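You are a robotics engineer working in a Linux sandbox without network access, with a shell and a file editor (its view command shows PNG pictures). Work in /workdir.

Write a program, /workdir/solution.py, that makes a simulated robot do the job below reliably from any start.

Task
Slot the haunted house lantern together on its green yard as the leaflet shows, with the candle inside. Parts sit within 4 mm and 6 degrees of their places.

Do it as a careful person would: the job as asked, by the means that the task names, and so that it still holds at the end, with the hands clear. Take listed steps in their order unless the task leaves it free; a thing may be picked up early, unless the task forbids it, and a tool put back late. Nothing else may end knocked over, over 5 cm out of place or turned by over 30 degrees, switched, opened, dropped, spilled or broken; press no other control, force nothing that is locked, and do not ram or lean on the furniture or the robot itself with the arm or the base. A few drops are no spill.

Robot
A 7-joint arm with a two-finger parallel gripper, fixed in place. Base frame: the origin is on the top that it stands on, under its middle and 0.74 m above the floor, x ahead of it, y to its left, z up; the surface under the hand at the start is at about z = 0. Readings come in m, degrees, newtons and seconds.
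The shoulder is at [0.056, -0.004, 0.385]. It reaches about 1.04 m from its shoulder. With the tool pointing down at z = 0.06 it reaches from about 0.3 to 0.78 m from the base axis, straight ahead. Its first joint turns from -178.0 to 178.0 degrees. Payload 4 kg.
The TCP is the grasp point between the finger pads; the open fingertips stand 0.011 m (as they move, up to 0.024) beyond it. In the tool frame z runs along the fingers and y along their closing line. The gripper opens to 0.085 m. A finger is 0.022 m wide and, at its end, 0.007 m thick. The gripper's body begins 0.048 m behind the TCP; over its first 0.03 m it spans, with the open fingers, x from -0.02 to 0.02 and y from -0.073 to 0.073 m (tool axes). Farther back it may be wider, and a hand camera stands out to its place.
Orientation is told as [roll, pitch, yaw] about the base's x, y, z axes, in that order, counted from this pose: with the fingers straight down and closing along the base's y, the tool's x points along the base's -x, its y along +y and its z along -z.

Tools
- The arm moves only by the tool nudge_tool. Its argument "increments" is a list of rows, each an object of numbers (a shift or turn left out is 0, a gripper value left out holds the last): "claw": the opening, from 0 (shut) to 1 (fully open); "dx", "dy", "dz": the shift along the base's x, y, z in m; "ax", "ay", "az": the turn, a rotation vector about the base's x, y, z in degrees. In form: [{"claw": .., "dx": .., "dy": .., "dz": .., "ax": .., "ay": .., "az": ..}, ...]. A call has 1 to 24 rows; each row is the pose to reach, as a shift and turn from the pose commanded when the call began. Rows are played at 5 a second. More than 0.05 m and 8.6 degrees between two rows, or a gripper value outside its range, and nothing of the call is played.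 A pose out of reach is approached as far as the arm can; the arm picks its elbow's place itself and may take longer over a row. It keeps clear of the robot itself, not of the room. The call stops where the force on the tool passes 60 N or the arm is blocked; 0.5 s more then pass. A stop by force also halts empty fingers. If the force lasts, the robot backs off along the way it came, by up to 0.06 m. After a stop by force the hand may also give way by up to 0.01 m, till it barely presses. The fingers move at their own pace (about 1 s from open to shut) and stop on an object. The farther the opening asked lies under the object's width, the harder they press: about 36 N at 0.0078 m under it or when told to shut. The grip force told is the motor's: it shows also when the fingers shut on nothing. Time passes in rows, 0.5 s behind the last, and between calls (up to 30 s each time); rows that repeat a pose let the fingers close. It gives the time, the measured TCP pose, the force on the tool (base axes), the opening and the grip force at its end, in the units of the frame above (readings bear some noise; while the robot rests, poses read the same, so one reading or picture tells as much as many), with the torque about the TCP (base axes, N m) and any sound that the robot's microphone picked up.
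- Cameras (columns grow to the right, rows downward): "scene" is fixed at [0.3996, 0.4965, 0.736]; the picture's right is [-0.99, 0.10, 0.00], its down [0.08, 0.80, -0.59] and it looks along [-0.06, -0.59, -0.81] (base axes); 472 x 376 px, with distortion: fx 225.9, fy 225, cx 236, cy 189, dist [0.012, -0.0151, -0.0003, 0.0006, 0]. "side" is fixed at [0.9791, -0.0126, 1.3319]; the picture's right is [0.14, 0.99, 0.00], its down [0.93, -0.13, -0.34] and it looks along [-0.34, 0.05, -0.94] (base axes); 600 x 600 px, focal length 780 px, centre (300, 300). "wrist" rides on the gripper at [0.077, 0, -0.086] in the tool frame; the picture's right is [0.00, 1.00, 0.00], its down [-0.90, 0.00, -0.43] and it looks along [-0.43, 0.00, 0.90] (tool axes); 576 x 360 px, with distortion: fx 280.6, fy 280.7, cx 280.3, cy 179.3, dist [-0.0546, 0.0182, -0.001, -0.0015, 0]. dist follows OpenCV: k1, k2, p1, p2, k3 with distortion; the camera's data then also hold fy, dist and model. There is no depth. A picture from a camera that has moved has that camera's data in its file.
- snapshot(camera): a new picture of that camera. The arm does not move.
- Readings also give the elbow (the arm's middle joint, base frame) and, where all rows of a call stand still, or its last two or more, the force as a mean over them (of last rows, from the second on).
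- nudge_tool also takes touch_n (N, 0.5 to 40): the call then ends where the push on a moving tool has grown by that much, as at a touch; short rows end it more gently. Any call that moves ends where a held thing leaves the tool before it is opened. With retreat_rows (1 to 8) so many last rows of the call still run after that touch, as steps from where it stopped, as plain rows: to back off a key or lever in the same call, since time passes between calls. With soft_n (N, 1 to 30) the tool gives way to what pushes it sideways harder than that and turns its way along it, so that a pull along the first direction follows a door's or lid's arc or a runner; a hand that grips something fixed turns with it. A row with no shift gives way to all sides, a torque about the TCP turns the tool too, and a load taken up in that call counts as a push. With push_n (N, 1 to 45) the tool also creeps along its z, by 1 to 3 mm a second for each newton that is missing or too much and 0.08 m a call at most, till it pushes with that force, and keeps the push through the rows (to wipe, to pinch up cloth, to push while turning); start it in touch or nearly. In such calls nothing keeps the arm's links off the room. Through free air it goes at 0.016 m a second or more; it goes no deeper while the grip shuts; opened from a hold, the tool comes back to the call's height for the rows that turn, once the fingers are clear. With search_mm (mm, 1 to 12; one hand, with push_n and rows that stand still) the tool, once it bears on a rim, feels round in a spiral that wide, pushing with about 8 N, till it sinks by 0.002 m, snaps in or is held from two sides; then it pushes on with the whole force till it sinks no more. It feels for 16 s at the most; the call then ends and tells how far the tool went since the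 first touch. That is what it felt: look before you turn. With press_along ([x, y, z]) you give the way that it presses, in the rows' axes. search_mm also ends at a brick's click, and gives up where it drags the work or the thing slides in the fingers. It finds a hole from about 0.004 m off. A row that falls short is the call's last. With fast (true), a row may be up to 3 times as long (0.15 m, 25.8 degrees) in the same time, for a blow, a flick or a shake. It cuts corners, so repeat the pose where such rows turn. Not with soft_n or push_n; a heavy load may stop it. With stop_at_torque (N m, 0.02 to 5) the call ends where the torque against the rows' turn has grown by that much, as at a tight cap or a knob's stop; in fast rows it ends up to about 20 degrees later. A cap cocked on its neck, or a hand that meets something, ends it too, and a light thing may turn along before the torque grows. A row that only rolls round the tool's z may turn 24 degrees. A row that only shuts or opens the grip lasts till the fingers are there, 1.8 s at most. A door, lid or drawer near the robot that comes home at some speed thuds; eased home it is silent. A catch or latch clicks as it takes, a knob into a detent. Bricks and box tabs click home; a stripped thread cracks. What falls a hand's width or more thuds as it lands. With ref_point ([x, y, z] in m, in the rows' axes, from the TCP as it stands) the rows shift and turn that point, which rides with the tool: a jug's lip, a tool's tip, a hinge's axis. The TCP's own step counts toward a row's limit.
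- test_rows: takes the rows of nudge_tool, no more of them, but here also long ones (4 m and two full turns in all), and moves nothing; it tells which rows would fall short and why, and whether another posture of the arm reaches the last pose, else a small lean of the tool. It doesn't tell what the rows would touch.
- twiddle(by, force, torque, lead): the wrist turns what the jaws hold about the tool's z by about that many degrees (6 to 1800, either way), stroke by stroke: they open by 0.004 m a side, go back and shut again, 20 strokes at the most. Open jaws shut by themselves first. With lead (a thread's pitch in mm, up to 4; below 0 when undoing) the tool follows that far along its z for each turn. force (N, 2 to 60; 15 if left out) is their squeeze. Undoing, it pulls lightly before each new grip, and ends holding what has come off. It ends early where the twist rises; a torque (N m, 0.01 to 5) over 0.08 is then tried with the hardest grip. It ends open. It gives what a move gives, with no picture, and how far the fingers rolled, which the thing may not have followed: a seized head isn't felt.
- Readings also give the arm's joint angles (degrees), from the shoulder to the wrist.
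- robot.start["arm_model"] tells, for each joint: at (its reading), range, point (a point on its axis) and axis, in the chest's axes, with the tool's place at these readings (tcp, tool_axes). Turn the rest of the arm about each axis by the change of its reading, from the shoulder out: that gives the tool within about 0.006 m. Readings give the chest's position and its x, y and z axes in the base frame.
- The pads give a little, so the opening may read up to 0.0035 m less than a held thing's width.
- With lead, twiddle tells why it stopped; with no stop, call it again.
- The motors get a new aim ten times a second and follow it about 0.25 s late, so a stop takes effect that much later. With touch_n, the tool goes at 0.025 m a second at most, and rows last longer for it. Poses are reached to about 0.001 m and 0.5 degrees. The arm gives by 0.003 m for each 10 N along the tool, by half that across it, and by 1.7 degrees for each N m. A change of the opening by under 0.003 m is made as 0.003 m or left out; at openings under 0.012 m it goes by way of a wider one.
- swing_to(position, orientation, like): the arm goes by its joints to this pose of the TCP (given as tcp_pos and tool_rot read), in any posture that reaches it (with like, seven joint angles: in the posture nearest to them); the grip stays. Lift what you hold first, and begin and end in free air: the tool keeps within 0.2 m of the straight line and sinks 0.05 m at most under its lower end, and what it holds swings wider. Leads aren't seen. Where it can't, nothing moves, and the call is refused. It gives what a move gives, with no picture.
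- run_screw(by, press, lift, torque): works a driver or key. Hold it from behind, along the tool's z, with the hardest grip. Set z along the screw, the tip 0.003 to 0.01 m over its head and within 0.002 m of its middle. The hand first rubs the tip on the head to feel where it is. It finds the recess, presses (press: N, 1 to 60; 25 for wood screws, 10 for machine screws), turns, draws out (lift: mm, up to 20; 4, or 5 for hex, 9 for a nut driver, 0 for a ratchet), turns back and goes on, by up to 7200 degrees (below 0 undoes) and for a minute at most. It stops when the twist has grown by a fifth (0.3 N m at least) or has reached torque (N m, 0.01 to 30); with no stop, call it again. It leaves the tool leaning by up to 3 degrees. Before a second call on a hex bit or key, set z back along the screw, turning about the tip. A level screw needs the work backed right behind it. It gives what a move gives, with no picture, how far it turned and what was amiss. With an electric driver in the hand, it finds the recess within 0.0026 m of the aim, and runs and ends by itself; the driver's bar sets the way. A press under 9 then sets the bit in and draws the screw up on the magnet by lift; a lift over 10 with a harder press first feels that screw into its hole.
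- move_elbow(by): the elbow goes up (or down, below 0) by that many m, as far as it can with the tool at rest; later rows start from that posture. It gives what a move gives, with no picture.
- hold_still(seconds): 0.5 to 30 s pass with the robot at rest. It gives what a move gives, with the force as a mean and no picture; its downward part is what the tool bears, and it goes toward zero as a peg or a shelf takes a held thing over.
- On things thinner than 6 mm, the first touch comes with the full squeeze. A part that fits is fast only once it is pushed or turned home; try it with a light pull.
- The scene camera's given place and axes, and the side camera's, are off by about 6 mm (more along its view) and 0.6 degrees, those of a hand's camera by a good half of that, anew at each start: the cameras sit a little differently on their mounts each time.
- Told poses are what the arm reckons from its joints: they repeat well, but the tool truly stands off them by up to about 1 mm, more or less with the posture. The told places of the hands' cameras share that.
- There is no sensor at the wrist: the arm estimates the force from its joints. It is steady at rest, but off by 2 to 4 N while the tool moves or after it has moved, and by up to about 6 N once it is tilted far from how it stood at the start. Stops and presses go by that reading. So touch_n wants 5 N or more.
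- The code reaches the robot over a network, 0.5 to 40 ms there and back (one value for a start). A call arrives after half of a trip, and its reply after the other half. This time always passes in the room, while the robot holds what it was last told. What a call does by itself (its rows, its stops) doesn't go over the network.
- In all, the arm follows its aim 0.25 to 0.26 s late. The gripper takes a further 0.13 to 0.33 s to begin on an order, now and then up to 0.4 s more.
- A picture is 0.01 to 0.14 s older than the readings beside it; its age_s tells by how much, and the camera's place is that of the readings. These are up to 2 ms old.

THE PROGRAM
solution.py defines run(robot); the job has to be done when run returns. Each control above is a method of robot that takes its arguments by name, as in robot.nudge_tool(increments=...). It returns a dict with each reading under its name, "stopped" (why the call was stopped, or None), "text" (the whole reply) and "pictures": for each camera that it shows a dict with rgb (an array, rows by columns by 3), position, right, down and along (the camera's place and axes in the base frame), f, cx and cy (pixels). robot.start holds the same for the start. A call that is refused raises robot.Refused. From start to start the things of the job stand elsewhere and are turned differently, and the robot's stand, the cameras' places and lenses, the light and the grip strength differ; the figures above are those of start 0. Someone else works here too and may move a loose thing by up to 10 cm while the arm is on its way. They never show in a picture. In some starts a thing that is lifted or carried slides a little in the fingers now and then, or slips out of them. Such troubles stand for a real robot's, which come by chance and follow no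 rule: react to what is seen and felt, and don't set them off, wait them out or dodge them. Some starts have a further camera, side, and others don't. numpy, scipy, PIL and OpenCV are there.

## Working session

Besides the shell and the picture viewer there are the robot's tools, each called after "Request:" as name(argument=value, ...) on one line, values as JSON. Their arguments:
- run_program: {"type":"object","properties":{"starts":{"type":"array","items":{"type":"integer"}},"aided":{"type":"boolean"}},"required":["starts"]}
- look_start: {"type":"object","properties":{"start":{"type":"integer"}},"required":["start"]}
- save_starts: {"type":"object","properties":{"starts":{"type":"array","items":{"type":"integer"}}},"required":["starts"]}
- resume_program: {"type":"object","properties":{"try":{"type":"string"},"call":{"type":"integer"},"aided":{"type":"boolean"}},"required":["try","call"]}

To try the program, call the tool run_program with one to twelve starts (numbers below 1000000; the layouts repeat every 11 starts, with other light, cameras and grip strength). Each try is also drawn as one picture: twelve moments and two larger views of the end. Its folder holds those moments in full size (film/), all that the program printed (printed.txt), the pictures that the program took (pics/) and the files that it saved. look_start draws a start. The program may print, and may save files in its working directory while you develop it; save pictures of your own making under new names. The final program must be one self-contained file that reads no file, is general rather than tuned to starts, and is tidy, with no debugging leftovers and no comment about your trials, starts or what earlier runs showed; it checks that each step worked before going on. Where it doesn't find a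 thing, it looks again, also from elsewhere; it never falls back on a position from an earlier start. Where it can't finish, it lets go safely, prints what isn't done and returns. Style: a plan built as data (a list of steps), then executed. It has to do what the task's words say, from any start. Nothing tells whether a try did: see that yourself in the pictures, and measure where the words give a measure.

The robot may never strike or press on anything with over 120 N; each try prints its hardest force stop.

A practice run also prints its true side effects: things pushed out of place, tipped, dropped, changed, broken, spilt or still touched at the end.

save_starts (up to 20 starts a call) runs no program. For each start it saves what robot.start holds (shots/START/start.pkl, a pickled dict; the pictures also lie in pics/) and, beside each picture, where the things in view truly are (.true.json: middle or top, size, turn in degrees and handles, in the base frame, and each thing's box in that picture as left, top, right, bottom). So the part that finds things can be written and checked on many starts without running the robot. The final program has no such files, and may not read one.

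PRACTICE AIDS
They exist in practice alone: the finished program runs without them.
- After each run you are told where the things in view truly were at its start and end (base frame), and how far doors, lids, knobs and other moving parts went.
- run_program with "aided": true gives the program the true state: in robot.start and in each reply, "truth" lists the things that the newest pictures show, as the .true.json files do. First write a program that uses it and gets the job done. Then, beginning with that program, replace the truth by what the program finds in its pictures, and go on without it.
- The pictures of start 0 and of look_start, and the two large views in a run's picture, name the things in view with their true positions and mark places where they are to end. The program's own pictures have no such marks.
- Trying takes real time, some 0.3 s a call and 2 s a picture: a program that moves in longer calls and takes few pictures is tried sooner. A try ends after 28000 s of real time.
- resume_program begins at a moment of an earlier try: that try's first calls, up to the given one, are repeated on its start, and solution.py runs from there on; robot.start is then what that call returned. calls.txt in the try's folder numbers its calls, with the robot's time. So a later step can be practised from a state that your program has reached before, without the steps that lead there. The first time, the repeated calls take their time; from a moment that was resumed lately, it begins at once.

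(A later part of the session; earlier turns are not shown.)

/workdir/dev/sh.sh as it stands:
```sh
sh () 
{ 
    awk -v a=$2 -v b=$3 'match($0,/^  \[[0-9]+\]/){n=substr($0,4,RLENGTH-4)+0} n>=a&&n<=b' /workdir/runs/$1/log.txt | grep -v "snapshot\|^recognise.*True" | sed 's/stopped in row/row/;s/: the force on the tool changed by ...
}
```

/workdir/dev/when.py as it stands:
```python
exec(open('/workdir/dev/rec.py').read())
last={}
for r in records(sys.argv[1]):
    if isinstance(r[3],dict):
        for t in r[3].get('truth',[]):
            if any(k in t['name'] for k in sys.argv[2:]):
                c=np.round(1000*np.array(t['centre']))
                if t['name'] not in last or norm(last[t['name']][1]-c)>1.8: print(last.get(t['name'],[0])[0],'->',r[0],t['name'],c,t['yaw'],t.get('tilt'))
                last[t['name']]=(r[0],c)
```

```bash
cd /workdir; cat dev/tail.py; ls runs | tail -30; ls runs/018_start15
```

```text
# ================= development logging =================
import pickle as _pk, time as _tm, traceback as _tb, builtins as _bi
np.set_printoptions(suppress=True, linewidth=220, precision=2)
_G = {'n': 0, 'truth': [], 'job': None, 'log': None, 'notes': [], 'local': None}


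def _log(*a):
    _bi.print(*a, file=_G['log'], flush=True)


def print(*a):
    _log('PRINT', *a); _bi.print(f"[{_G['n']}]", *a)


def _tw(p): return np.round(np.r_[p[:3, 3], heading(p)], 1)


class _Recorder:
    def __init__(self, robot):
        self._r, self.start, self.Refused = robot, robot.start, robot.Refused
        self._f = open('record.pkl', 'wb')
        self._keep('start', {}, robot.start)

    def _keep(self, name, kw, reply):
        job = _G['job']
        state = None
        if job is not None and name == 'snapshot':
            every = list(job.room.bodies)
            state = dict(mount=job.room.mount.pose, tool=job.arm.tool, opening=job.arm.opening,
                         bodies=[(b.name, b.pose, every.index(b.parent) if b.parent in every else ('hand' if b.parent else None), b.loose) for b in every])
        slim = reply
        if isinstance(reply, dict):
            slim = {k: v for k, v in reply.items() if k != 'text'}
            if reply.get('pictures'):
                slim['pictures'] = {c: {k: v for k, v in p.items() if k != 'rgb'} for c, p in reply['pictures'].items()}
        _pk.dump((_G['n'], name, {k: v for k, v in kw.items() if k != 'increments'}, slim, state), self._f); self._f.flush()
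        if isinstance(reply, dict) and 'truth' in reply:
            _G['truth'] = reply['truth']

    def __getattr__(self, name):
        def call(**kw):
            _G['n'] += 1
            for hook in _HOOKS:
                kw = hook(self._r, name, kw) or kw
            try:
                reply = getattr(self._r, name)(**kw)
            except self.Refused as e:
                _log(f"  [{_G['n']}] {name} REFUSED {e}")
                self._keep(name, kw, ('refused', str(e)))
                raise
            self._keep(name, kw, reply)
            if name == 'test_rows':
                _log(f"  [{_G['n']}] test_rows {reply['text'][:300]}")
            elif name != 'snapshot':
                opts = {k: v for k, v in kw.items() if k not in ('increments', 'like', 'position', 'orientation')}
                std = ('clock', 'tcp_pos', 'tool_rot', 'contact_force', 'wrist_torque', 'gripper_', 'joint', 'elbow', 'chest', 'stopped', 'mean force')
                extra = [l for l in reply['text'].split('\n') if l and not l.startswith(std)]
                _log(f"  [{_G['n']}] {name[:5]} {len(kw.get('increments', []))} {opts or ''} t={reply['clock']:.0f} p={np.round(1000 * np.array(reply['tcp_pos']), 1)} r={reply['tool_rot']} F={reply['contact_force']} w={1000 * reply['gripper_width']:.1f} q={np.round(reply['joint angles']).astype(int)}",
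                     ('STOP ' + reply['stopped'][:110]) if reply['stopped'] else '', ' / '.join(extra)[:300])
            else:
                _log(f"  [{_G['n']}] snapshot {kw['camera']}")
            return reply
        return call


_HOOKS = []


def _wrap(cls, name, after):
    inner = getattr(cls, name, None)
    if inner is None:
        return

    def outer(self, *a, **k):
        t = _tm.process_time()
        try:
            out = inner(self, *a, **k)
        except Trouble as e:
            _log(f'{name} raises {e}')
            raise
        try:
            after(self, out, round(_tm.process_time() - t, 1), *a, **k)
        except Exception:
            _log(_tb.format_exc())
        return out
    setattr(cls, name, outer)


_TN = {'bat': 'rooftop bat', 'fence': 'picket fence', 'tree': 'bare tree', 'candle': 'battery candle', 'roof': 'tower roof',
       'yard': 'lantern yard', 'parts board': 'lantern parts board', 'fittings board': 'lantern fittings board'}


def _true(body):
    mid = carry(body.pose, body.shape.box.mean(0))
    c = [t for t in _G['truth'] if t['name'] == _TN.get(body.name, body.name)]
    if not c:
        return ''
    t = min(c, key=lambda t: norm(1000 * np.array(t['centre']) - mid))
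    return f"TRUE-est {np.round(body.pose[:3, :3].T @ (1000 * np.array(t['centre']) - mid), 1)} yaw {wrapped(t['yaw'] - heading(body.pose), 180):.1f} tilt {t.get('tilt')}/{np.degrees(np.arccos(np.clip(body.pose[2, 2], -1, 1))):.0f}"


_wrap(Room, 'recognise', lambda s, o, t, v, b, **k: _log(f'recognise {b.name} {o} {_tw(b.pose)} back={s.backing(v, b):.2f} {_true(b)} cpu={t}'))
_wrap(Room, 'measure', lambda s, o, t, b: _log(f'measure {b.name} {o} {twist_of(b.local)} back={s.backing(_G["view"], b):.2f} {_true(b)}'))
_wrap(Room, 'look', lambda s, o, t: _G.update(view=o))
_wrap(Room, 'find', lambda s, o, t, b: _log(f'find {b.name} {twist_of(b.pose)} {_true(b)} cpu={t}'))
_wrap(Room, 'calibrate', lambda s, o, t, y: _log(f'calibrate {o} mount {twist_of(s.mount.pose)} yard {twist_of(y.pose)} {_true(y)}'))
_wrap(Job, 'choose', lambda s, o, t, p, st: _log(f'== {p.name} {"held" if s.room.held else "grip"} {twist_of(o[0].pose @ DOWN).round()} w={o[0].width} seat {o[1].base.name} {_tw(o[1].local)} final={o[1].final} cpu={t}'))
_wrap(Job, 'sight', lambda s, o, t, p: _log(f"sight {p.name} {o} back={s.room.backing(_G['view'], p):.2f} {_true(p)}"))
_wrap(Job, 'sight_held', lambda s, v, t, p, st: _log(f"held {p.name} {'SLID' if p.slid else ''} {twist_of(p.local @ p.grip.pose).round(1)} {_true(p)}"))
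_wrap(Job, 'settle', lambda s, v, t, p: _log(f"settled {p.name} {twist_of(p.local @ p.grip.pose).round(1)}"))
_wrap(Job, 'press', lambda s, o, t, p, *a: _log(f"press {p.name} {o:.1f}"))
_wrap(Job, 'sits', lambda s, o, t, p, *a: _log(f"sits {p.name} {o}"))
_wrap(Job, 'review', lambda s, o, t: _log(f"review {o}"))
_init = Job.__init__
def _new_init(self, robot):
    _init(self, robot); _G['job'] = self
Job.__init__ = _new_init
_run = run


def run(robot):
    _G['log'] = open('log.txt', 'w')
    r = _Recorder(robot)
    try:
        _run(r)
    except Exception:
        _log(_tb.format_exc())
        raise
    finally:
        r._f.close(); _G['log'].close()
012_start6
012_start7
013_start10
013_start11
013_start12
013_start13
013_start14
013_start15
013_start8
013_start9
014_start13
014_start14
014_start15
014_start16
014_start17
014_start18
015_start13
016_start13
017_start1003
017_start1005
017_start1006
017_start13
017_start15
017_start18
018_start1003
018_start1005
018_start1007
018_start1008
018_start1009
018_start15
calls.txt
film
film.png
log.txt
pics
printed.txt
record.pkl
solution.py
```

```bash
cd /workdir; source dev/sh.sh; grep -n "DROP\|PRINT\|^make_out\|^==" runs/018_start1009/log.txt | cut -c1-190 | tail -40; cd dev; python3 when.py 018_start1009 leaflet; python3 when.py 018_start1003 leaflet;  python3 when.py 018_start1007 leaflet
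```

```text
36:== candle grip [  0.  -0.  26.   0.  -0. 135.] w=36 seat yard [ 0. 35.  0. -0.] final=True cpu=4.0
65:== round-window wall grip [  1.  -0.  75.  16.  -0. 179.] w=6.0 seat yard [ 0. 71.  0. -0.] final=True cpu=1.5
77:DROP round-window wall 4 10
78:PRINT Step 3, round-window wall: the arm fell short of where it was sent.
93:make_out round-window wall True [388.2   5.7  24.5  89.5  11.   10.9] [0.66 0.91 0.96] TRUE-est [-0.8  0.5  0.6] yaw -78.3 tilt 90/90 cpu=56.0
95:== round-window wall grip [-30.  21.  52. -69.  69.  69.] w=36 seat yard [-95. -60.   3.  90.] final=False cpu=26.2
123:== round-window wall grip [-30.  22.  60. -35. -35. -85.] w=36 seat yard [  0.  71.   0. 180.] final=True cpu=1.2
155:== narrow wall grip [  2.  -0.  74.  47.  -0. 174.] w=6.0 seat yard [-45.  35.   0. -90.] final=True cpu=0.9
167:DROP narrow wall 8 17
168:PRINT Step 4, narrow wall: the arm fell short of where it was sent.
183:make_out narrow wall True [ 339.9  -38.7   24.3   -1.1 -123.8 -101.9] [0.74 0.9  0.66] TRUE-est [0.1 0.3 0.3] yaw 58.0 tilt 99/99 cpu=46.4
185:== narrow wall grip [ -0. -18.  75.  35. -35.  85.] w=64 seat parts board [-60.3  96.    0.   -0. ] final=False cpu=0.9
190:PRINT Step 4, narrow wall: stopped in row 15: the arm was blocked (hand on something outside); the commanded pose is now the measured one.
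204:make_out narrow wall True [ 340.   -38.4   24.5   -0.9 -123.7 -101.9] [0.8  0.84 0.71] TRUE-est [ 0.1 -0.   0. ] yaw 58.1 tilt 99/99 cpu=44.8
206:== narrow wall grip [ -0. -18.  75.  35. -35.  85.] w=64 seat parts board [-60.3  96.    0.   -0. ] final=False cpu=0.8
213:PRINT Step 4, narrow wall: stopped in row 15: the arm was blocked (hand on something outside); the commanded pose is now the measured one.
227:make_out narrow wall True [ 340.2  -38.5   24.1   -0.7 -123.9 -101.8] [0.79 0.94 0.71] TRUE-est [0.4 0.5 0.1] yaw 57.3 tilt 99/99 cpu=46.0
229:== narrow wall grip [ -0. -18.  75.  35. -35.  85.] w=64 seat parts board [-60.3  96.    0.   -0. ] final=False cpu=1.3
236:PRINT Step 4, narrow wall: stopped in row 15: the arm was blocked (hand on something outside); the commanded pose is now the measured one.
249:make_out narrow wall True [ 340.4  -38.3   23.8   -1.1 -123.3 -102. ] [0.78 0.96 0.72] TRUE-est [ 0.7  0.3 -0. ] yaw 59.2 tilt 99/99 cpu=50.2
251:== narrow wall grip [ -0. -18.  75.  35. -35.  85.] w=64 seat parts board [-60.3  96.    0.   -0. ] final=False cpu=1.4
258:PRINT Step 4, narrow wall: stopped in row 16: the arm was blocked (hand on something outside); the commanded pose is now the measured one.
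272:make_out narrow wall True [ 339.9  -38.3   24.3   -1.3 -123.4 -101.9] [0.74 0.92 0.71] TRUE-est [ 0.1  0.  -0.1] yaw 59.0 tilt 99/99 cpu=43.3
274:== narrow wall grip [ -0. -18.  75.  35. -35.  85.] w=64 seat parts board [-60.3  96.    0.   -0. ] final=False cpu=1.1
281:PRINT Step 4, narrow wall: stopped in row 15: the arm was blocked (hand on something outside); the commanded pose is now the measured one.
295:make_out narrow wall True [ 340.3  -38.5   23.9   -0.9 -123.7 -102. ] [0.77 0.94 0.71] TRUE-est [0.5 0.4 0.1] yaw 58.1 tilt 99/99 cpu=47.9
297:== narrow wall grip [ -0. -18.  75.  35. -35.  85.] w=64 seat parts board [-60.3  96.    0.   -0. ] final=False cpu=1.0
304:PRINT Step 4, narrow wall: stopped in row 15: the arm was blocked (hand on something outside); the commanded pose is now the measured one.
317:make_out narrow wall True [ 340.   -38.4   24.1   -0.9 -123.4 -102.4] [0.73 0.84 0.86] TRUE-est [0.3 0.1 0. ] yaw 59.0 tilt 99/99 cpu=42.9
319:== narrow wall grip [ -0. -18.  75.  35. -35.  85.] w=64 seat parts board [-60.3  96.    0.   -0. ] final=False cpu=0.8
326:PRINT Step 4, narrow wall: stopped in row 16: the arm was blocked (hand on something outside); the commanded pose is now the measured one.
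328:PRINT Stopped: the narrow wall could not be put in its place. Not in place: narrow wall (step 4), narrow wall (step 4), door wall (step 5), roof (step 6), bat (step 7), tree (step 8), gr
0 -> 0 lantern leaflet [322. 285. 133.] 58.0 0
0 -> 7 lantern leaflet [ 83. 383. 133.] 104.0 0
312 -> 313 lantern leaflet [ 69. 382. 133.] 107.0 0
0 -> 0 lantern leaflet [278. 234. 133.] 43.0 0
196 -> 197 lantern leaflet [272. 241. 133.] 45.0 0
197 -> 198 lantern leaflet [270. 243. 133.] 46.0 0
```

```bash
cd /workdir; grep -n "DROP\|PRINT\|^make_out\|^==" runs/018_start15/log.txt | cut -c1-190 | tail -30; cat dev/slip.py; cat dev/mo.py
```

```text
334:PRINT Step 4, narrow wall: the narrow wall is not to be seen.
346:make_out narrow wall False [392.1 -70.   47.2 -46.7  25.7 107. ] [0.17 0.19 0.26] TRUE-est [25.9 19.7  2.3] yaw -78.1 tilt 79/45 cpu=41.0
358:make_out narrow wall False [373.2 -23.3  82.9 104.8 -76.5 -24.3] [0.04 0.32 0.38] TRUE-est [ 0.9 -9.1  1. ] yaw -62.8 tilt 79/128 cpu=33.1
370:make_out narrow wall False [351.2  95.7  59.2  -2.6  -5.8 -97.7] [0.1  0.31 0.27] TRUE-est [130.9  21.3 -52.8] yaw -45.3 tilt 79/6 cpu=33.7
380:make_out narrow wall False [154.2 203.1  85.2  94.7 120.9  22.8] [0.41 0.39 0.25] TRUE-est [-268.4   94.8  100.7] yaw -69.4 tilt 79/150 cpu=45.9
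391:make_out narrow wall False [94.  20.5 18.7 25.9 23.  87.1] [0.31 0.23 0.25] TRUE-est [ -53.4 -204.8  132.4] yaw -53.1 tilt 79/31 cpu=39.0
402:make_out narrow wall False [342.5  -5.2  51.3  36.6  76.7 -81.1] [0.12 0.34 0.25] TRUE-est [ 3.9  5.  -0.4] yaw -63.0 tilt 79/76 cpu=43.5
404:PRINT Step 4, narrow wall: the narrow wall is not to be seen.
416:make_out narrow wall False [391.  -69.9  50.7 -68.7  38.7  95.2] [0.17 0.18 0.61] TRUE-est [11.4 19.7  7.5] yaw -76.8 tilt 79/68 cpu=40.2
428:make_out narrow wall False [374.1 -24.7  88.5 120.4 -81.4 -26.5] [0.26 0.33 0.04] TRUE-est [ 4.2 -3.5  6.3] yaw -74.3 tilt 79/142 cpu=38.3
440:make_out narrow wall False [207.4 288.2  83.1   9.9  89.9  -7.1] [0.51 0.08 0.06] TRUE-est [  19.1 -293.5  171.3] yaw 47.8 tilt 79/90 cpu=29.7
450:make_out narrow wall False [154.4 202.9  86.   96.2 120.3  23.7] [0.44 0.43 0.3 ] TRUE-est [-267.1  100.2   98.9] yaw -68.0 tilt 79/150 cpu=29.7
461:make_out narrow wall False [93.6 19.4 16.9 26.6 22.  87. ] [0.32 0.05 0.16] TRUE-est [ -49.5 -204.7  134.3] yaw -53.2 tilt 79/31 cpu=36.7
472:make_out narrow wall False [358.1   0.2  41.   46.2  67.7 -56.7] [0.27 0.23 0.18] TRUE-est [ -5.6 -16.9   1.3] yaw -74.8 tilt 79/78 cpu=40.4
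474:PRINT Step 4, narrow wall: the narrow wall is not to be seen.
486:make_out narrow wall False [389.7 -72.7  53.3 -86.5  54.8  85.3] [0.25 0.21 0.55] TRUE-est [-1.  17.8 10.7] yaw -76.7 tilt 79/90 cpu=41.7
499:make_out narrow wall False [375.8 -32.4  82.8 119.2 -71.5 -36.9] [0.23 0.25 0.03] TRUE-est [-1.4 -6.3  0.4] yaw -84.3 tilt 79/134 cpu=39.7
511:make_out narrow wall False [ 364.8   93.7  118.1 -135.8  116.7   -0.1] [0.27 0.   0.06] TRUE-est [129.4  30.3  27.3] yaw -61.6 tilt 79/179 cpu=35.8
521:make_out narrow wall False [154.3 202.2  85.4  93.1 121.8  21.3] [0.42 0.32 0.29] TRUE-est [-268.4   88.7  103.1] yaw -71.0 tilt 79/150 cpu=45.7
534:make_out narrow wall False [92.8 24.1 17.2 27.8 21.2 86.2] [0.3  0.18 0.15] TRUE-est [ -48.6 -204.8  137.2] yaw -52.8 tilt 79/32 cpu=46.1
545:make_out narrow wall False [385.1 -73.5  51.7 -81.7  59.9  91.3] [0.2  0.25 0.2 ] TRUE-est [ 1.2 13.9  9.4] yaw -76.1 tilt 79/87 cpu=46.9
547:PRINT Step 4, narrow wall: the narrow wall is not to be seen.
559:make_out narrow wall False [365.4 -50.5 103.8 166.3 -50.5  -6.2] [0.28 0.1  0.27] TRUE-est [-13.8 -10.7  14.4] yaw 70.7 tilt 79/173 cpu=46.4
572:make_out narrow wall False [382.  -47.7  87.7 120.7 -77.3 -27.1] [0.19 0.04 0.37] TRUE-est [-20.8  -6.    3.6] yaw -77.3 tilt 79/140 cpu=41.3
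584:make_out narrow wall False [326.3 113.9 166.1 113.8 119.3  21.3] [0.04 0.15 0.44] TRUE-est [-153.3  -18.2   77.4] yaw -55.6 tilt 79/160 cpu=41.9
594:make_out narrow wall False [154.7 202.8  86.2  96.3 120.6  23.4] [0.42 0.38 0.29] TRUE-est [-267.2  100.2   98. ] yaw -68.1 tilt 79/151 cpu=53.1
605:make_out narrow wall False [304.3  64.   77.2   5.6  -2.9 118.2] [0.07 0.11 0.03] TRUE-est [-115.5    3.7  -47.8] yaw -81.3 tilt 79/5 cpu=44.5
616:make_out narrow wall False [384.2 -75.1  56.8 -74.4  54.   77.5] [0.34 0.25 0.13] TRUE-est [ 5.9 21.4  6.8] yaw -64.6 tilt 79/83 cpu=44.9
618:PRINT Step 4, narrow wall: the narrow wall is not to be seen.
620:PRINT Stopped: the narrow wall could not be put in its place. Not in place: narrow wall (step 4), narrow wall (step 4), door wall (step 5), roof (step 6), bat (step 7), tree (step 8), gr


_play = Arm.play
_S = {}


def _slip_play(self, poses, opening=None, **options):
    job = _G['job']
    part = job and job.room.held
    if part and not options and len(poses) >= 6 and opening is None:
        if not _S:
            rng = _S['rng'] = np.random.default_rng(int(abs(job.yard.pose[0, 3]) * 1000))
            _S['todo'] = [job.parts[i] for i in rng.permutation(12)[:_DROPS]]
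        if part in _S['todo']:
            _S['todo'].remove(part)
            k = int(_S['rng'].integers(0, min(len(poses), 18) - 3))
            steps = [np.r_[shift / 1000, turn] for shift, turn in (gap(self.aim, pose) for pose in poses[:k + 3])]
            rows = [dict(zip(("dx", "dy", "dz", "ax", "ay", "az"), step.tolist())) for step in steps]
            for row in rows[k:]:
                row['claw'] = min(part.grip.width + 20, 85) / 85
            self.note(self.robot.nudge_tool(increments=rows)); self.aim = self.tool
            _play(self, [self.aim] * 2); _play(self, [self.aim], 0)
            _log('DROP', part.name, k, len(poses))
            return False
    return _play(self, poses, opening, **options)


Arm.play = _slip_play
_DROPS = 3
_wrap(Room, 'make_out', lambda s, o, t, V, p, c: _log(f"make_out {p.name} {o} {twist_of(p.pose).round(1)} {np.round([s.backing(v, p) for v in V], 2)} {_true(p)} cpu={t}"))
exec(open("/workdir/dev/rec.py").read())
def cases(pats):
    out=[]
    for d in sorted(sum((glob.glob(f'/workdir/runs/{p}') for p in pats),[])):
        run=os.path.basename(d); calls=[]
        for l in open(d+'/log.txt'):
            m=re.match(r'  \[(\d+)\] snapshot wrist',l)
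            if m: calls.append(int(m[1]))
            m=re.match(r'make_out (.*) (True|False) \[(.*?)\] \[(.*?)\] TRUE-est \[(.*?)\].*tilt (\d+)/(\d+)',l)
            if m: out.append(dict(run=run,calls=calls[-3:],name=m[1],ok=m[2]=='True',pose=twisted(np.array(m[3].split(),float)),back=np.array(m[4].split(),float),err=norm(np.array(m[5].split(),float)),tilt=(int(m[6]),int(m[7]))))
    return out
@functools.lru_cache(2)
def S_of(run): return {s['call']:s for s in shots(run)}
def setup(c):
    S=S_of(c['run']); B,_=bodies_of(S[c['calls'][-1]]); part=[b for b in B if b.name==c['name'] and b.parent is None][0]
    return [view_of(S[k]) for k in c['calls']],B,part
if __name__=='__main__':
    rows=[]
    for c in cases(['012*','013*','014*','017*']):
        if c['back'].mean()<0.42 and c['err']>3: continue
        V,B,part=setup(c); part.pose=c['pose']
        rows.append((c['err']<3,c['name'],round(float(np.concatenate([v.coating(part,B) for v in V]).mean()),2),round(c['back'].mean(),2)))
    for ok in (True,False):
        for n in KINDS: print(ok,n,sorted((r[2],float(r[3])) for r in rows if r[0]==ok and r[1]==n)[::1 if ok else -1][:9])
```

```bash
cd /workdir; source dev/sh.sh; sh 018_start1009 155 168 220; echo; grep -n "blocked" runs/018_start1009/log.txt | head -3 | cut -c1-260; echo; sh 018_start1007 190 200 220; grep -n "DROP\|^make_out" runs/018_start15/log.txt | head -8 | cut -c1-200
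```

```text
 [155] nudge 3 t=421 p=[319.7 -3.3 308.2] r=[-0.1, 0.1, -17.8] w=78.4 q=[-57 5 -59 124 5 54 158] hardest press of base, trunk or arm so far: 68 N / stops so far: 2
make_out narrow wall True [ 340.2 -38.5 24.1 -0.7 -123.9 -101.8] [0.79 0.94 0.71] TRUE-est [0.4 0.5 0.1] yaw 57.3 tilt 99/99 
find narrow wall [ 340.17 -38.55 24.07 -100.07 0.58 22.39] TRUE-est [-0.4 -0.5 0.1] yaw 57.3 tilt 99/99 
== narrow wall grip [ -0. -18. 75. 35. -35. 85.] w=64 seat parts board [-60.3 96. 0. -0. ] final=False 
 [157] nudge 1 t=452 p=[319.6 -3.4 308.2] r=[-0.1, 0.1, -17.9] w=78.4 q=[-57 5 -59 124 5 54 158] hardest press of base, trunk or arm so far: 68 N / stops so far: 2
 [158] nudge 20 t=457 p=[321.6 38.9 289.9] r=[0.0, 0.2, -131.9] w=78.4 q=[-32 6 -43 126 6 49 34] hardest press of base, trunk or arm so far: 68 N / stops so far: 2
 [159] nudge 20 t=461 p=[324.2 81.9 289.7] r=[0.2, 0.0, 113.7] w=78.4 q=[-10 7 -30 124 4 50 -89] hardest press of base, trunk or arm so far: 68 N / stops so far: 2
 [160] nudge 13 t=464 p=[323.9 86.7 290.2] r=[25.7, 51.7, 123.2] w=78.4 q=[ 36 40 -26 108 38 93 -152] hardest press of base, trunk or arm so far: 68 N / stops so far: 2
 [161] nudge 20 {'touch_n': 12} t=469 p=[324.1 86. 191.4] r=[25.7, 51.6, 123.2] w=78.4 q=[ 38 52 -23 110 43 83 -161] hardest press of base, trunk or arm so far: 68 N / stops so far: 2
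 [162] nudge 20 {'touch_n': 12} t=472 p=[327.3 88.5 135. ] r=[23.6, 51.4, 121.5] w=78.4 q=[ 43 58 -14 109 43 73 -162] STOP row 15: the arm was blocked (hand on something outside); the commanded pose is now the measured o
PRINT Step 4, narrow wall: row 15: the arm was blocked (hand on something outside); the commanded pose is now the measured one.
 [163] nudge 5 {'touch_n': 15} t=474 p=[326.7 88.5 175.2] r=[23.6, 51.4, 121.5] w=78.4 q=[ 42 53 -16 110 41 77 -159] the wrist leant on something, up to 13 N / hardest press of base, trunk or arm so far: 68 N / stops so 
 [164] nudge 20 t=479 p=[351.3 -77.8 288.1] r=[0.2, -17.1, 102.7] w=78.4 q=[-39 17 -14 114 -11 61 -45] hardest press of base, trunk or arm so far: 68 N / stops so far: 3
 [165] nudge 2 t=480 p=[ 355.2 -104.7 288.5] r=[0.1, -19.7, 102.9] w=78.4 q=[-43 20 -12 110 -11 64 -41] hardest press of base, trunk or arm so far: 68 N / stops so far: 3
 [167] nudge 20 t=485 p=[371. 22.5 302.1] r=[0.4, -10.9, -148.9] w=78.4 q=[-22 20 -40 110 17 66 6] hardest press of base, trunk or arm so far: 68 N / stops so far: 3
 [168] nudge 3 t=486 p=[372.5 35.1 302.4] r=[0.1, -9.9, -137.3] w=78.4 q=[-22 20 -42 111 19 65 13] hardest press of base, trunk or arm so far: 68 N / stops so far: 3

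189:  [130] nudge 20 {'touch_n': 12} t=331 p=[328.   88.7 134.9] r=[23.5, 51.5, 121.0] F=[-1.7, -1.0, -1.0] w=78.4 q=[  42   58  -16  108   44   75 -163] STOP stopped in row 15: the arm was blocked (hand on something outside); the commanded pose is now the mea
190:PRINT Step 4, narrow wall: stopped in row 15: the arm was blocked (hand on something outside); the commanded pose is now the measured one.
212:  [146] nudge 20 {'touch_n': 12} t=402 p=[327.   88.3 134.7] r=[23.3, 51.4, 121.0] F=[-1.2, 0.9, -1.1] w=78.4 q=[  42   58  -16  109   44   74 -163] STOP stopped in row 15: the arm was blocked (hand on something outside); the commanded pose is now the meas

 [190] nudge 19 t=436 p=[526.2 256.5 290.5] r=[0.1, -20.2, -14.6] w=34.0 q=[ 21 31 -26 95 39 52 100] 
make_out tree True [ 626.5 251.1 33.2 -104.6 42.8 99.4] [0.8 0.83 0.84] TRUE-est [ 0.5 0.2 -0. ] yaw -10.0 tilt 93/93 
find tree [ 626.53 251.1 33.21 -104.64 42.76 99.44] TRUE-est [ 0.5 0.2 -0. ] yaw -10.0 tilt 93/93 
== tree grip [ -3. 0. 89. 0. -40. 0.] w=6.0 seat fittings board [59.7 96. 0. -0. ] final=False 
 [192] nudge 1 t=466 p=[526.3 256.6 290.6] r=[0.1, -20.2, -14.6] w=34.0 q=[ 21 31 -26 95 39 52 100] 
 [193] nudge 20 t=471 p=[524. 309.1 283.2] r=[0.1, -9.4, -128.1] w=34.0 q=[33 46 -6 60 6 83 14] 
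 [194] nudge 20 t=477 p=[520.5 353.6 282.5] r=[0.0, 16.1, 136.1] w=34.0 q=[ 58 43 23 70 1 67 -85] 
 [195] nudge 8 t=479 p=[520.6 354.1 283. ] r=[1.1, 53.1, 136.8] w=34.0 q=[ 80 57 39 71 22 70 -107] 
 [196] nudge 20 {'touch_n': 12} t=483 p=[520.5 353.9 183.5] r=[1.2, 53.1, 136.8] w=34.0 q=[ 80 66 38 72 20 62 -113] 
 [197] nudge 20 {'touch_n': 12} t=488 p=[521.1 353.3 85.2] r=[0.9, 52.8, 136.9] w=34.0 q=[ 79 76 36 70 18 57 -118] 
 [198] nudge 3 {'touch_n': 12} t=489 p=[520.2 353.7 75.3] r=[1.0, 52.8, 136.9] w=34.0 q=[ 79 77 36 70 17 57 -119] 
 [199] nudge 17 {'touch_n': 9} t=494 p=[562.3 312.8 32.5] r=[0.6, 53.1, 136.5] w=34.0 q=[ 74 82 37 70 18 50 -120] 
 [200] nudge 1 t=495 p=[562.3 312.7 32.5] r=[0.6, 53.1, 136.5] w=5.9 q=[ 74 82 37 70 18 50 -120] 
122:DROP narrow wall 2 18
136:make_out narrow wall False [379.2 -51.   99.8 137.6 -84.6 -25.9] [0.16 0.24 0.13] TRUE-est [-16.8  -4.3  15.5] yaw -81.3 tilt 79/156 cpu=49.0
148:make_out narrow wall False [379.2 -41.3  85.7 108.8 -83.2 -29.4] [0.14 0.14 0.49] TRUE-est [-13.3  -6.8   2.2] yaw -65.0 tilt 79/134 cpu=45.2
161:make_out narrow wall False [257.1 311.8 108.9 118.7 107.2  36.3] [0.16 0.19 0.14] TRUE-est [-346.7  101.4   31.6] yaw -44.9 tilt 79/150 cpu=42.8
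170:make_out narrow wall False [194.2 272.4  14.8  16.9  13.1  96.9] [0.3  0.21 0.06] TRUE-est [-325.3  -94.8   59.7] yaw -61.5 tilt 79/19 cpu=43.6
181:make_out narrow wall False [ 133.4   32.8   81.5  102.  -126.5  -44.1] [0.05 0.34 0.21] TRUE-est [  15.9 -211.8 -133.8] yaw -43.8 tilt 79/148 cpu=46.9
191:make_out narrow wall False [390.8 -88.1  35.6 -79.7  27.7 120.6] [0.21 0.16 0.19] TRUE-est [  6.8 -16.4  26.8] yaw 76.2 tilt 79/67 cpu=49.2
205:make_out narrow wall False [341.6  -9.9  64.5  66.1  84.9 -46.2] [0.24 0.18 0.26] TRUE-est [ 3.4  3.1 -2.5] yaw -71.1 tilt 79/103 cpu=46.2
```

```bash
cd /workdir; cat src/p3_vision.py | sed -n 1,420p
```

```text
# ---------------------------------------------------------------- pictures

DIRECTIONS = 8
# For each paint: its shares of red, green and blue, how far they may be off, and its range of brightness.
PAINTS = {
    "green": ((0.32, 0.46, 0.22), 0.08, 25, 130), "wood": ((0.39, 0.34, 0.27), 0.05, 50, 170),
    "purple": ((0.34, 0.19, 0.47), 0.13, 15, 110), "orange": ((0.57, 0.29, 0.14), 0.14, 25, 140),
    "black": ((0.35, 0.32, 0.33), 0.16, -10, 48), "grey": ((0.35, 0.33, 0.32), 0.08, 40, 100),
    "white": ((0.35, 0.33, 0.32), 0.08, 75, 300), "cream": ((0.37, 0.34, 0.29), 0.08, 75, 300),
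    "flame": ((0.45, 0.34, 0.21), 0.12, 50, 220),
}
# How a thing that has fallen may lie: tipped over either of its level axes, or nearly flat and askew.
ATTITUDES = ([turned(tip, 0, 0) for tip in range(0, 181, 15)] + [turned(0, tip, 0) for tip in range(15, 121, 15)]
             + [turned(tip, 0, 0) @ at(yaw=askew) for tip in (70, 90, 110) for askew in (-15, 15)])
Outline = namedtuple("Outline", "points pixels normals lines")


def told_pose(picture):
    pose = np.eye(4)
    pose[:3, :3] = Rotation.from_matrix(np.array([picture[k] for k in ("right", "down", "along")]).T).as_matrix()
    pose[:3, 3] = 1000 * np.asarray(picture["position"])
    return pose


def sample(image, pixels, how=cv2.INTER_LINEAR):
    """The image's values at a two-dimensional array of pixels; zero outside it."""
    return cv2.remap(image, np.ascontiguousarray(pixels, np.float32), None, how)


def ramp(value, low, high):
    return np.clip((value - low) / (high - low), 0, 1)


def rarity(line):
    """Weights by which a few short edges hold their own against long ones that run another way."""
    return np.square(np.square(np.square(line.normals @ line.normals.T))).sum(1) ** -0.5


def telling(line, count):
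    """That many of the outline's points, picked by their rarity."""
    sums = np.cumsum(rarity(line))
    return np.searchsorted(sums, (np.arange(count) + 0.5) / count * sums[-1])


def balanced(rgb):
    """The picture with its greys made neutral and of a set brightness."""
    flat, gain = cv2.blur(rgb, (5, 5))[::4, ::4].reshape(-1, 3), np.ones(3)
    flat = flat[flat.mean(1) > 0.3 * np.percentile(flat.mean(1), 90)]
    level = np.percentile(flat.mean(1), 80)
    for spread in (0.25, 0.12):
        greys = flat[np.ptp(flat * gain, axis=1) < spread * (flat * gain).max(1)]
        if len(greys) > 200:
            gain = np.median(greys, 0).mean() / np.median(greys, 0)
    return (rgb * gain * 120 / max(level, 10)).astype(np.float32)


class Image:
    """Colours and edges, of a picture or of its projection onto a level."""

    def __init__(self, rgb, grain=None):
        self.rgb, self.size = rgb, np.array(rgb.shape[1::-1])
        channels = rgb @ np.float32([[0.33, 0.7, -0.35], [0.34, -0.7, -0.35], [0.33, 0.0, 0.7]])
        smooth = cv2.GaussianBlur(channels, (0, 0), 0.6)
        self.slope = [cv2.Scharr(smooth, cv2.CV_32F, *order, scale=1 / 32) for order in ((1, 0), (0, 1))]
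        self.grain = grain or max(float(np.percentile(np.linalg.norm(self.slope[0], axis=2), 40)), 0.3)

    def strength(self, contrast):
        return ramp(contrast, 1.6 * self.grain, 3 * self.grain + 3)

    def edge_map(self, direction):
        """How surely each pixel lies on an edge whose normal has that direction."""
        angle = direction * np.pi / DIRECTIONS
        c, s = np.float32(np.cos(angle)), np.float32(np.sin(angle))
        across = np.linalg.norm(c * self.slope[0] + s * self.slope[1], axis=2)
        along = np.linalg.norm(c * self.slope[1] - s * self.slope[0], axis=2)
        peak = across / np.maximum(cv2.dilate(across, np.ones((3, 3), np.uint8)), 1e-3)
        return (self.strength(across - 0.7 * along) * ramp(peak, 0.45, 0.95)).astype(np.float32)

    def edge_maps(self):
        return np.array([self.edge_map(direction) for direction in range(DIRECTIONS)])

    def soft_edge_maps(self):
        return np.array([cv2.GaussianBlur(edges, (0, 0), 0.8) for edges in self.edge_maps])

    def likeness(self, colour):
        """How much each pixel looks like that paint."""
        shares, tolerance, dim, bright = PAINTS[colour]
        level = np.maximum(self.rgb.mean(2), 1)
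        off = np.linalg.norm(self.rgb / (3 * level[..., None]) - np.float32(shares), axis=2)
        return ramp(tolerance - off, 0, tolerance / 2) * ramp(np.minimum(level - dim, bright - level), -8, 8)


class View(Image):
    """A picture with the camera that took it and, for the hand camera, the hand that stands in it."""

    def __init__(self, picture, mount=None, tool=None, opening=0):
        super().__init__(balanced(np.asarray(picture["rgb"], np.float32)[..., :3]))
        self.focal = np.array([picture["f"], picture.get("fy", picture["f"])])
        self.centre = np.array([picture["cx"], picture["cy"]])
        self.lens = np.asarray(picture.get("dist", np.zeros(5)), float)
        self.mount, self.tool, self.told = mount, tool, told_pose(picture)
        self.hand = None if tool is None else Body("hand", hand_shape(int(round(opening))), tool)

    @property
    def camera(self):
        return self.told if self.tool is None else self.tool @ self.mount.pose

    def project(self, points):
        local = carry(inv(self.camera), points)
        x, y = np.moveaxis(np.clip(local[..., :2] / np.maximum(local[..., 2:], 1e-3), -1.6, 1.6), -1, 0)
        k1, k2, p1, p2, k3 = self.lens
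        r2 = x * x + y * y
        gain = 1 + r2 * (k1 + r2 * (k2 + r2 * k3))
        bent = [x * gain + 2 * p1 * x * y + p2 * (r2 + 2 * x * x), y * gain + p1 * (r2 + 2 * y * y) + 2 * p2 * x * y]
        return np.where(local[..., 2:] > 5, np.stack(bent, -1) * self.focal + self.centre, -99)

    def shows(self, points, bodies=(), fingers=1.5):
        """Which points lie in the picture, hidden neither by the hand nor by the bodies."""
        pixels, eye = self.project(points), self.camera[:3, 3]
        seen = ((pixels > 4) & (pixels < self.size - 5)).all(1)
        for body, margin in [(body, -0.4) for body in bodies] + ([(self.hand, fingers)] if self.hand else []):
            back = inv(body.pose)
            seen[seen] = ~body.shape.hides(carry(back, eye), carry(back, points[seen]), margin)
        return seen

    def outline(self, group, bodies, fingers=1.5):
        """The points on the group's edges that this picture should show."""
        rows = np.vstack([body.edges for body in group])
        rays, normals = self.camera[:3, 3] - rows[:, 0], unit(rows[:, 2:])
        facing = np.einsum("nfi,ni->nf", normals, unit(rays))
        breadth = np.einsum("nfi,ni->nf", rows[:, 2:], rays) * self.focal[0] / (rays ** 2).sum(1, keepdims=True)
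        plain = (facing > 0.2) | (breadth > 4)     # the two edges of a narrower face are too easily confused
        bend = (normals[:, 0] * normals[:, 1]).sum(1)
        distinct = np.where((bend < 0.9) | (bend > 0.99999), plain.any(1) & (plain | (breadth < 0.8)).all(1),
                            facing.prod(1) < 0)
        rows = rows[distinct & (np.abs((rows[:, 1] * unit(rays)).sum(1)) < 0.995)]
        rows = rows[self.shows(rows[:, 0], bodies, fingers)]
        pixels = self.project(rows[:, 0])
        along = unit(self.project(rows[:, 0] + 0.2 * rows[:, 1]) - pixels)
        return Outline(rows[:, 0], pixels, along[:, ::-1] * (1, -1), rows[:, 1])

    def rates(self, points, frame):
        """How the points' pixels move for each part of a twist of the frame that they ride on."""
        steps = [frame @ twisted(0.05 * axis) @ inv(frame) for axis in np.eye(6)]
        return np.stack([self.project(carry(step, points)) - self.project(points) for step in steps], -1) / 0.05

    def flattened(self, xs, ys, level):
        """The picture as it would lie on that level, over a grid of places."""
        places = np.stack(np.broadcast_arrays(xs, ys[:, None], level), -1)
        shrink = (xs[1] - xs[0]) * self.focal[0] / norm(places.mean((0, 1)) - self.camera[:3, 3])
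        smooth = cv2.GaussianBlur(self.rgb, (0, 0), max(0.4 * shrink, 0.3))
        pixels = self.project(places)
        inside = ((pixels > 0) & (pixels < self.size - 1)).all(-1)
        inside = cv2.erode(inside.astype(np.uint8), np.ones((5, 5), np.uint8))
        return Image(sample(smooth, pixels), self.grain), inside

    def measure(self, pixels, normals, reach):
        """For each pixel the offset, along its normal, of the likeliest edge within reach, and its strength."""
        steps = np.arange(-reach - 0.5, reach + 0.51, 0.25)
        spots = pixels[:, None] + normals[:, None] * steps[:, None]
        gx, gy = (sample(slope, spots, cv2.INTER_CUBIC) for slope in self.slope)
        nx, ny = normals.T[..., None, None]
        across, along = np.linalg.norm(gx * nx + gy * ny, axis=2), np.linalg.norm(gy * nx - gx * ny, axis=2)
        before, middle, after = across[:, :-4], across[:, 2:-2], across[:, 4:]
        peaks = (middle >= across[:, 1:-3]) & (middle >= across[:, 3:-1]) & (middle > np.maximum(before, after))
        contrast = np.where(peaks, np.maximum(middle - 0.7 * along[:, 2:-2], 0), 0)
        best = (np.sqrt(contrast) / (1 + (steps[2:-2] / reach) ** 2)).argmax(1)
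        a, b, c, found = (values[np.arange(len(best)), best] for values in (before, middle, after, contrast))
        fine = np.clip(0.25 * (c - a) / np.maximum(2 * b - a - c, 1e-3), -0.25, 0.25)
        return steps[2:-2][best] + fine, self.strength(found)

    def support(self, group, bodies, fingers=1.5):
        """The share of the group's outline that the picture bears out, in the direction where that is least."""
        line = self.outline(group, bodies, fingers)
        if len(line.points) < 12:
            return 0.0
        offsets, strength = self.measure(line.pixels, line.normals, 1.5)
        borne = (strength > 0.25) & (np.abs(offsets) < 1.1)
        angles = np.arange(DIRECTIONS) * np.pi / DIRECTIONS
        weights = (line.normals @ np.array([np.cos(angles), np.sin(angles)])) ** 2 + 0.02
        return float(np.min(borne @ weights / weights.sum(0)))

    def coating(self, body, bodies):
        """The share of what the picture should show of the body that has the body's paint."""
        points = carry(body.pose, body.shape.skin)
        columns, rows = self.project(points[self.shows(points, bodies)]).round().astype(int).T
        colours = {solid.colour for solid in body.shape.solids} - {"wood"}
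        return sum(self.likeness(colour)[rows, columns].sum() for colour in colours) / max(len(rows), 1)

    def agreement(self, body, bodies, fingers=1.5):
        """How much speaks for the body's pose, less what speaks against it."""
        line = self.outline([body], bodies, fingers)
        if not len(line.points):
            return 0.0
        offsets, strength = self.measure(line.pixels, line.normals, 1.5)
        return float((strength * np.exp(-(offsets / 0.8) ** 2) - 0.25) @ rarity(line))


# ---------------------------------------------------------------- fitting shapes to pictures

def riders(body, bodies):
    return [other for other in bodies if other.rides_on(body)]


def direction_bins(normals):
    return np.round(np.arctan2(normals[..., 1], normals[..., 0]) / np.pi * DIRECTIONS).astype(int) % DIRECTIONS


def align(view, body, bodies, spans, pivot=np.eye(4), fingers=1.5):
    """Moves the body to its best match among the twists within the spans, tried about the pivot."""
    line = view.outline(riders(body, bodies), bodies, fingers)
    if len(line.points) < 8:
        return
    pick = np.unique(np.linspace(0, len(line.points) - 1, 400).astype(int))
    rates, bins = view.rates(line.points[pick], body.pose @ pivot), direction_bins(line.normals[pick])
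    speed = np.sqrt(np.mean(np.einsum("ni,nik->nk", line.normals[pick], rates) ** 2, 0))
    counts = np.where(np.array(spans) > 0, np.maximum(np.ceil(np.array(spans) * speed / 1.2), 1), 0)
    while np.prod(2 * counts + 1) > 20000:
        counts[counts.argmax()] -= 1
    grid = np.array(list(itertools.product(*(np.linspace(-s, s, 2 * int(n) + 1) for s, n in zip(spans, counts)))))
    scores = []
    for twists in np.array_split(grid, len(grid) // 2000 + 1):
        spots = np.round(line.pixels[pick] + np.einsum("nik,gk->gni", rates, twists)).astype(int)
        spots = np.clip(spots, 0, view.size - 1)
        scores.append(view.edge_maps[bins, spots[..., 1], spots[..., 0]].mean(1))
    cost = 0.02 * ((grid / np.maximum(spans, 1e-6)) ** 2).sum(1)
    body.pose = body.pose @ pivot @ twisted(grid[(np.concatenate(scores) - cost).argmax()]) @ inv(pivot)


def refine(views, body, bodies, leeway, pivot=np.eye(4), fingers=1.5, mount=None, reaches=(3, 2, 1.5, 1.5)):
    """Fits the body's pose to the edges in the views, and the camera's mount with it if one is given.

    The leeway says how far each part of a twist about the pivot may be expected to stray from the present pose.
    """
    prior = body.pose
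    stiffness = 1 / np.r_[leeway, [10, 10, 20, 1, 1, 1] if mount else [1e-4] * 6] ** 2
    first_mount = mount.pose if mount else None
    for reach in reaches:
        rates, offsets, weights = [np.zeros((0, 12))], [np.zeros(0)], [np.zeros(0)]
        for view in views:
            line = view.outline(riders(body, bodies), bodies, fingers)
            if not len(line.points):
                continue
            moves = [view.rates(line.points, body.pose @ pivot), -view.rates(line.points, view.camera)]
            offset, strength = view.measure(line.pixels, line.normals, reach)
            rates.append(np.einsum("ni,nik->nk", line.normals, np.concatenate(moves, -1)))
            offsets.append(offset)
            weights.append(strength)
        rates, offsets, weights = np.vstack(rates), np.concatenate(offsets), np.concatenate(weights)
        strayed = np.r_[twist_of(inv(prior @ pivot) @ body.pose @ pivot),
                        twist_of(inv(first_mount) @ mount.pose) if mount else np.zeros(6)]
        step = np.zeros(12)
        for scale in reach * np.array([0.7, 0.5, 0.35, 0.25]):
            weight = weights / (1 + ((offsets - rates @ step) / scale) ** 2) / 0.6 ** 2
            step = np.linalg.solve((rates.T * weight) @ rates + np.diag(stiffness),
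                                   rates.T @ (weight * offsets) - stiffness * strayed)
        body.pose = body.pose @ pivot @ twisted(step[:6]) @ inv(pivot)
        if mount:
            mount.pose = mount.pose @ twisted(step[6:])


def best_fit(views, body, bodies, twists, penalty, leeway, pivot, fingers=1.5, count=10):
    """Tries the twists about the pivot and refines the likeliest; returns the best one's score and pose."""
    before, frame = body.pose, body.pose @ pivot
    moves, scores, fits = frame @ twisted(twists) @ inv(frame), -penalty(twists), []
    for view in views:
        line = view.outline([body], bodies, fingers)
        if len(line.points):
            pick = telling(line, 64)
            spots = view.project(np.einsum("gij,nj->gni", moves[:, :3, :3], line.points[pick]) + moves[:, None, :3, 3])
            spots = np.clip(np.round(spots).astype(int), 0, view.size - 1)
            found = view.soft_edge_maps[direction_bins(line.normals[pick]), spots[..., 1], spots[..., 0]]
            scores = scores + rarity(line).sum() * found.mean(1)
    for _ in range(count):
        body.pose = moves[scores.argmax()] @ before
        scores[np.linalg.norm(twists - twists[scores.argmax()], axis=1) < 3] = -np.inf
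        refine(views, body, bodies, leeway, pivot, fingers, reaches=(2.5, 1.5))
        score = sum(view.agreement(body, bodies, fingers) for view in views)
        fits.append((score - penalty(twist_of(inv(frame) @ body.pose @ pivot)), body.pose))
    body.pose = before
    return max(fits, key=FIRST)


def grid_of(*ranges):
    """All rows made of the whole numbers in these ranges."""
    return np.array(list(itertools.product(*(range(low, high + 1) for low, high in ranges))), float)


def track(view, part, bodies, felt=False):
    """Follows a held part as it sinks and turns between the pads; tells whether it has done so.

    It lies at least part.sunk lower than as it was taken, and just that much if this has just been felt.
    """
    def penalty(twists):
        drop = twists[..., :3] @ down
        aside, more = np.linalg.norm(twists[..., :3] - drop[..., None] * down, axis=-1), drop - part.sunk
        return 0.3 * ((aside / (1.5 + 0.15 * np.abs(drop))) ** 2 + (twists[..., 4] / (0.6 + 0.6 * np.abs(drop))) ** 2
                      + (more / np.where((more < 0) | felt, 0.7, 16)) ** 2)

    down, before = -view.tool[2, :3], part.local
    pivot = inv(part.taken) @ at(*carry(part.taken, part.shape.box.mean(0)))
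    refine([view], part, bodies, (0.3, 0.2, 0.3, 0.1, 0.2, 0.1), pivot, 0.3, reaches=(2.5, 1.5))
    still = view.agreement(part, bodies, 0.3) - penalty(twist_of(inv(part.taken @ pivot) @ part.local @ pivot))
    slides = grid_of((-20, 20), (0, 0), (-3, 35), (0, 0), (-15, 15), (0, 0))
    slides = slides[(penalty(slides) < 3) & (slides[:, :3] @ down < part.sunk + 22)]
    part.local = part.taken
    score, part.pose = best_fit([view], part, bodies, slides, penalty,
                                (2, 0.2, 0.5 if felt else 2, 0.1, 2, 0.1), pivot, 0.3)
    moved = felt or (score > still + 1.3 and norm(twist_of(inv(before @ pivot) @ part.local @ pivot)) > 2)
    if not moved:
        part.local = before
    return moved


def thinned(rows, count):
    return rows[np.unique(np.linspace(0, len(rows) - 1, count).astype(int))] if len(rows) else rows


def signature(group):
    """What the group shows from above: sets of points, each with its paint or with the normals of its edges."""
    painted, rims = {}, []
    for body in group:
        for solid in body.shape.solids:
            points = carry(body.pose, solid.skin(7.0))
            if body.shape.box[1, 2] == 0:
                points = points[points[:, 2] > points[:, 2].max() - 1]
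            if body.shape.box[1, 2] == 0 or solid.colour != "wood" or len(group) == 1:
                painted.setdefault(solid.colour, []).append(points)
        rows = body.edges
        rims.append(rows[(np.abs(rows[:, 1, 2]) < 0.2) & (unit(rows[:, 2:])[..., 2].max(1) > 0.6)])
    rims = thinned(np.vstack(rims), 220)
    return {colour: thinned(np.vstack(points), 40) for colour, points in painted.items()}, rims


def sweep(views, body, bodies, centre, radius, cell, count=4):
    """The likeliest poses of the body within the radius of the centre, at its present height and tilt."""
    paints, rims = signature(riders(body, bodies))
    origin = body.pose[:3, 3] * (1, 1, 0)
    extent = max(np.linalg.norm((points - origin)[:, :2], axis=1).max() for points in [rims[:, 0], *paints.values()])
    inner, border = int(radius / cell), int(extent / cell) + 2
    xs, ys = (centre[i] + cell * np.arange(-inner - border, inner + border + 1) for i in (0, 1))

    @functools.cache
    def flattened(level):
        return [view.flattened(xs, ys, body.pose[2, 3] + level) for view in views]

    @functools.cache
    def evidence(level, cue):
        maps = [inside * (image.likeness(cue) if cue in PAINTS else image.edge_map(cue))
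                for image, inside in flattened(level)]
        return cv2.GaussianBlur(np.mean(maps, 0).astype(np.float32), (0, 0), 0.7)

    def votes(points, cues, yaw):
        cells = np.round(carry(at(yaw=yaw), points - origin)[:, :2] / cell).astype(int) + border
        levels = np.round((points[:, 2] - body.pose[2, 3]) / (2 * cell)) * 2 * cell
        return sum(evidence(level, cue)[j:j + 2 * inner + 1, i:i + 2 * inner + 1]
                   for (i, j), level, cue in zip(cells, levels, cues)) / len(points)

    peaks = []
    for yaw in np.linspace(0, 360, int(np.clip(4 * extent / cell, 36, 120)), endpoint=False):
        normals = carry(at(yaw=yaw + 90), rims[:, 1])
        score = votes(rims[:, 0], direction_bins(normals), yaw)
        score += 0.6 * np.mean([votes(points, [colour] * len(points), yaw) for colour, points in paints.items()], 0)
        row, column = np.unravel_index(score.argmax(), score.shape)
        peaks.append((score.max(), at(xs[border + column], ys[border + row], 0, yaw) @ at(*-origin) @ body.pose))
    return distinct(peaks, count)


def distinct(peaks, count):
    """The poses of the best (score, pose) pairs that are not much like a better one."""
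    best = []
    for _, pose in sorted(peaks, key=FIRST, reverse=True):
        if len(best) < count and all(norm(twist_of(inv(pose) @ other)) > 20 for other in best):
            best.append(pose)
    return best


def rummage(views, body, others, centre, cell=4, radius=36, rim=20, levels=30):
    """The likeliest poses of a body that may lie anyhow, by its paint and by the edges that the others leave over.

    The radius of the search, the body's own radius and the height of the search are told in cells.
    """
    corner = np.r_[centre[:2] - cell * (radius + rim), 0]
    places = corner + cell * np.moveaxis(np.indices((2 * (radius + rim) + 1,) * 2 + (levels + 2 * rim,)), 0, -1)
    known, solid = np.vstack([other.edges[:, 0] for other in others]), body.shape.solids[0]
    edges, paint = [], 0
    for view in views:
        def volume(image):
            return sample(np.uint8(100 * image), pixels).reshape(places.shape[:3]).astype(np.uint16)

        pixels, fresh = view.project(places.reshape(-1, *places.shape[2:])), np.ones(view.size[::-1], np.float32)
        for pixel in view.project(known[view.shows(known, others)]):
            cv2.circle(fresh, pixel.round().astype(int).tolist(), 2, 0, -1)
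        edges.append([volume(cv2.GaussianBlur(cv2.dilate(found * fresh, np.ones((3, 3))), (0, 0), 0.8))
                      for found in view.edge_maps])
        paint = paint + volume(view.likeness(solid.colour))

    def votes(volumes, points):
        cells = np.round((points - corner) / cell).astype(int) - (radius, radius, 0)
        return sum(volume[i:i + 2 * radius + 1, j:j + 2 * radius + 1, k:k + levels]
                   for volume, (i, j, k) in zip(volumes, np.maximum(cells, 0)))

    peaks, painted = [], thinned(solid.skin(7.0), 14)
    for attitude, yaw in itertools.product(ATTITUDES, range(0, 360, 9)):
        body.pose = at(yaw=yaw) @ attitude
        body.pose = at(*centre[:2] - body.middle[:2], -carry(body.pose, body.shape.skin)[:, 2].min()) @ body.pose
        score = votes([paint] * len(painted), carry(body.pose, painted))
        for view, volumes in zip(views, edges):
            line = view.outline([body], [])
            if len(line.points):
                pick = telling(line, 36)
                score += votes([volumes[way] for way in direction_bins(line.normals[pick])], line.points[pick])
        best = np.unravel_index(score.argmax(), score.shape)
        peaks.append((score.max(), at(*cell * np.subtract(best, (radius, radius, 0))) @ body.pose))
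    return distinct(peaks, 14)
```

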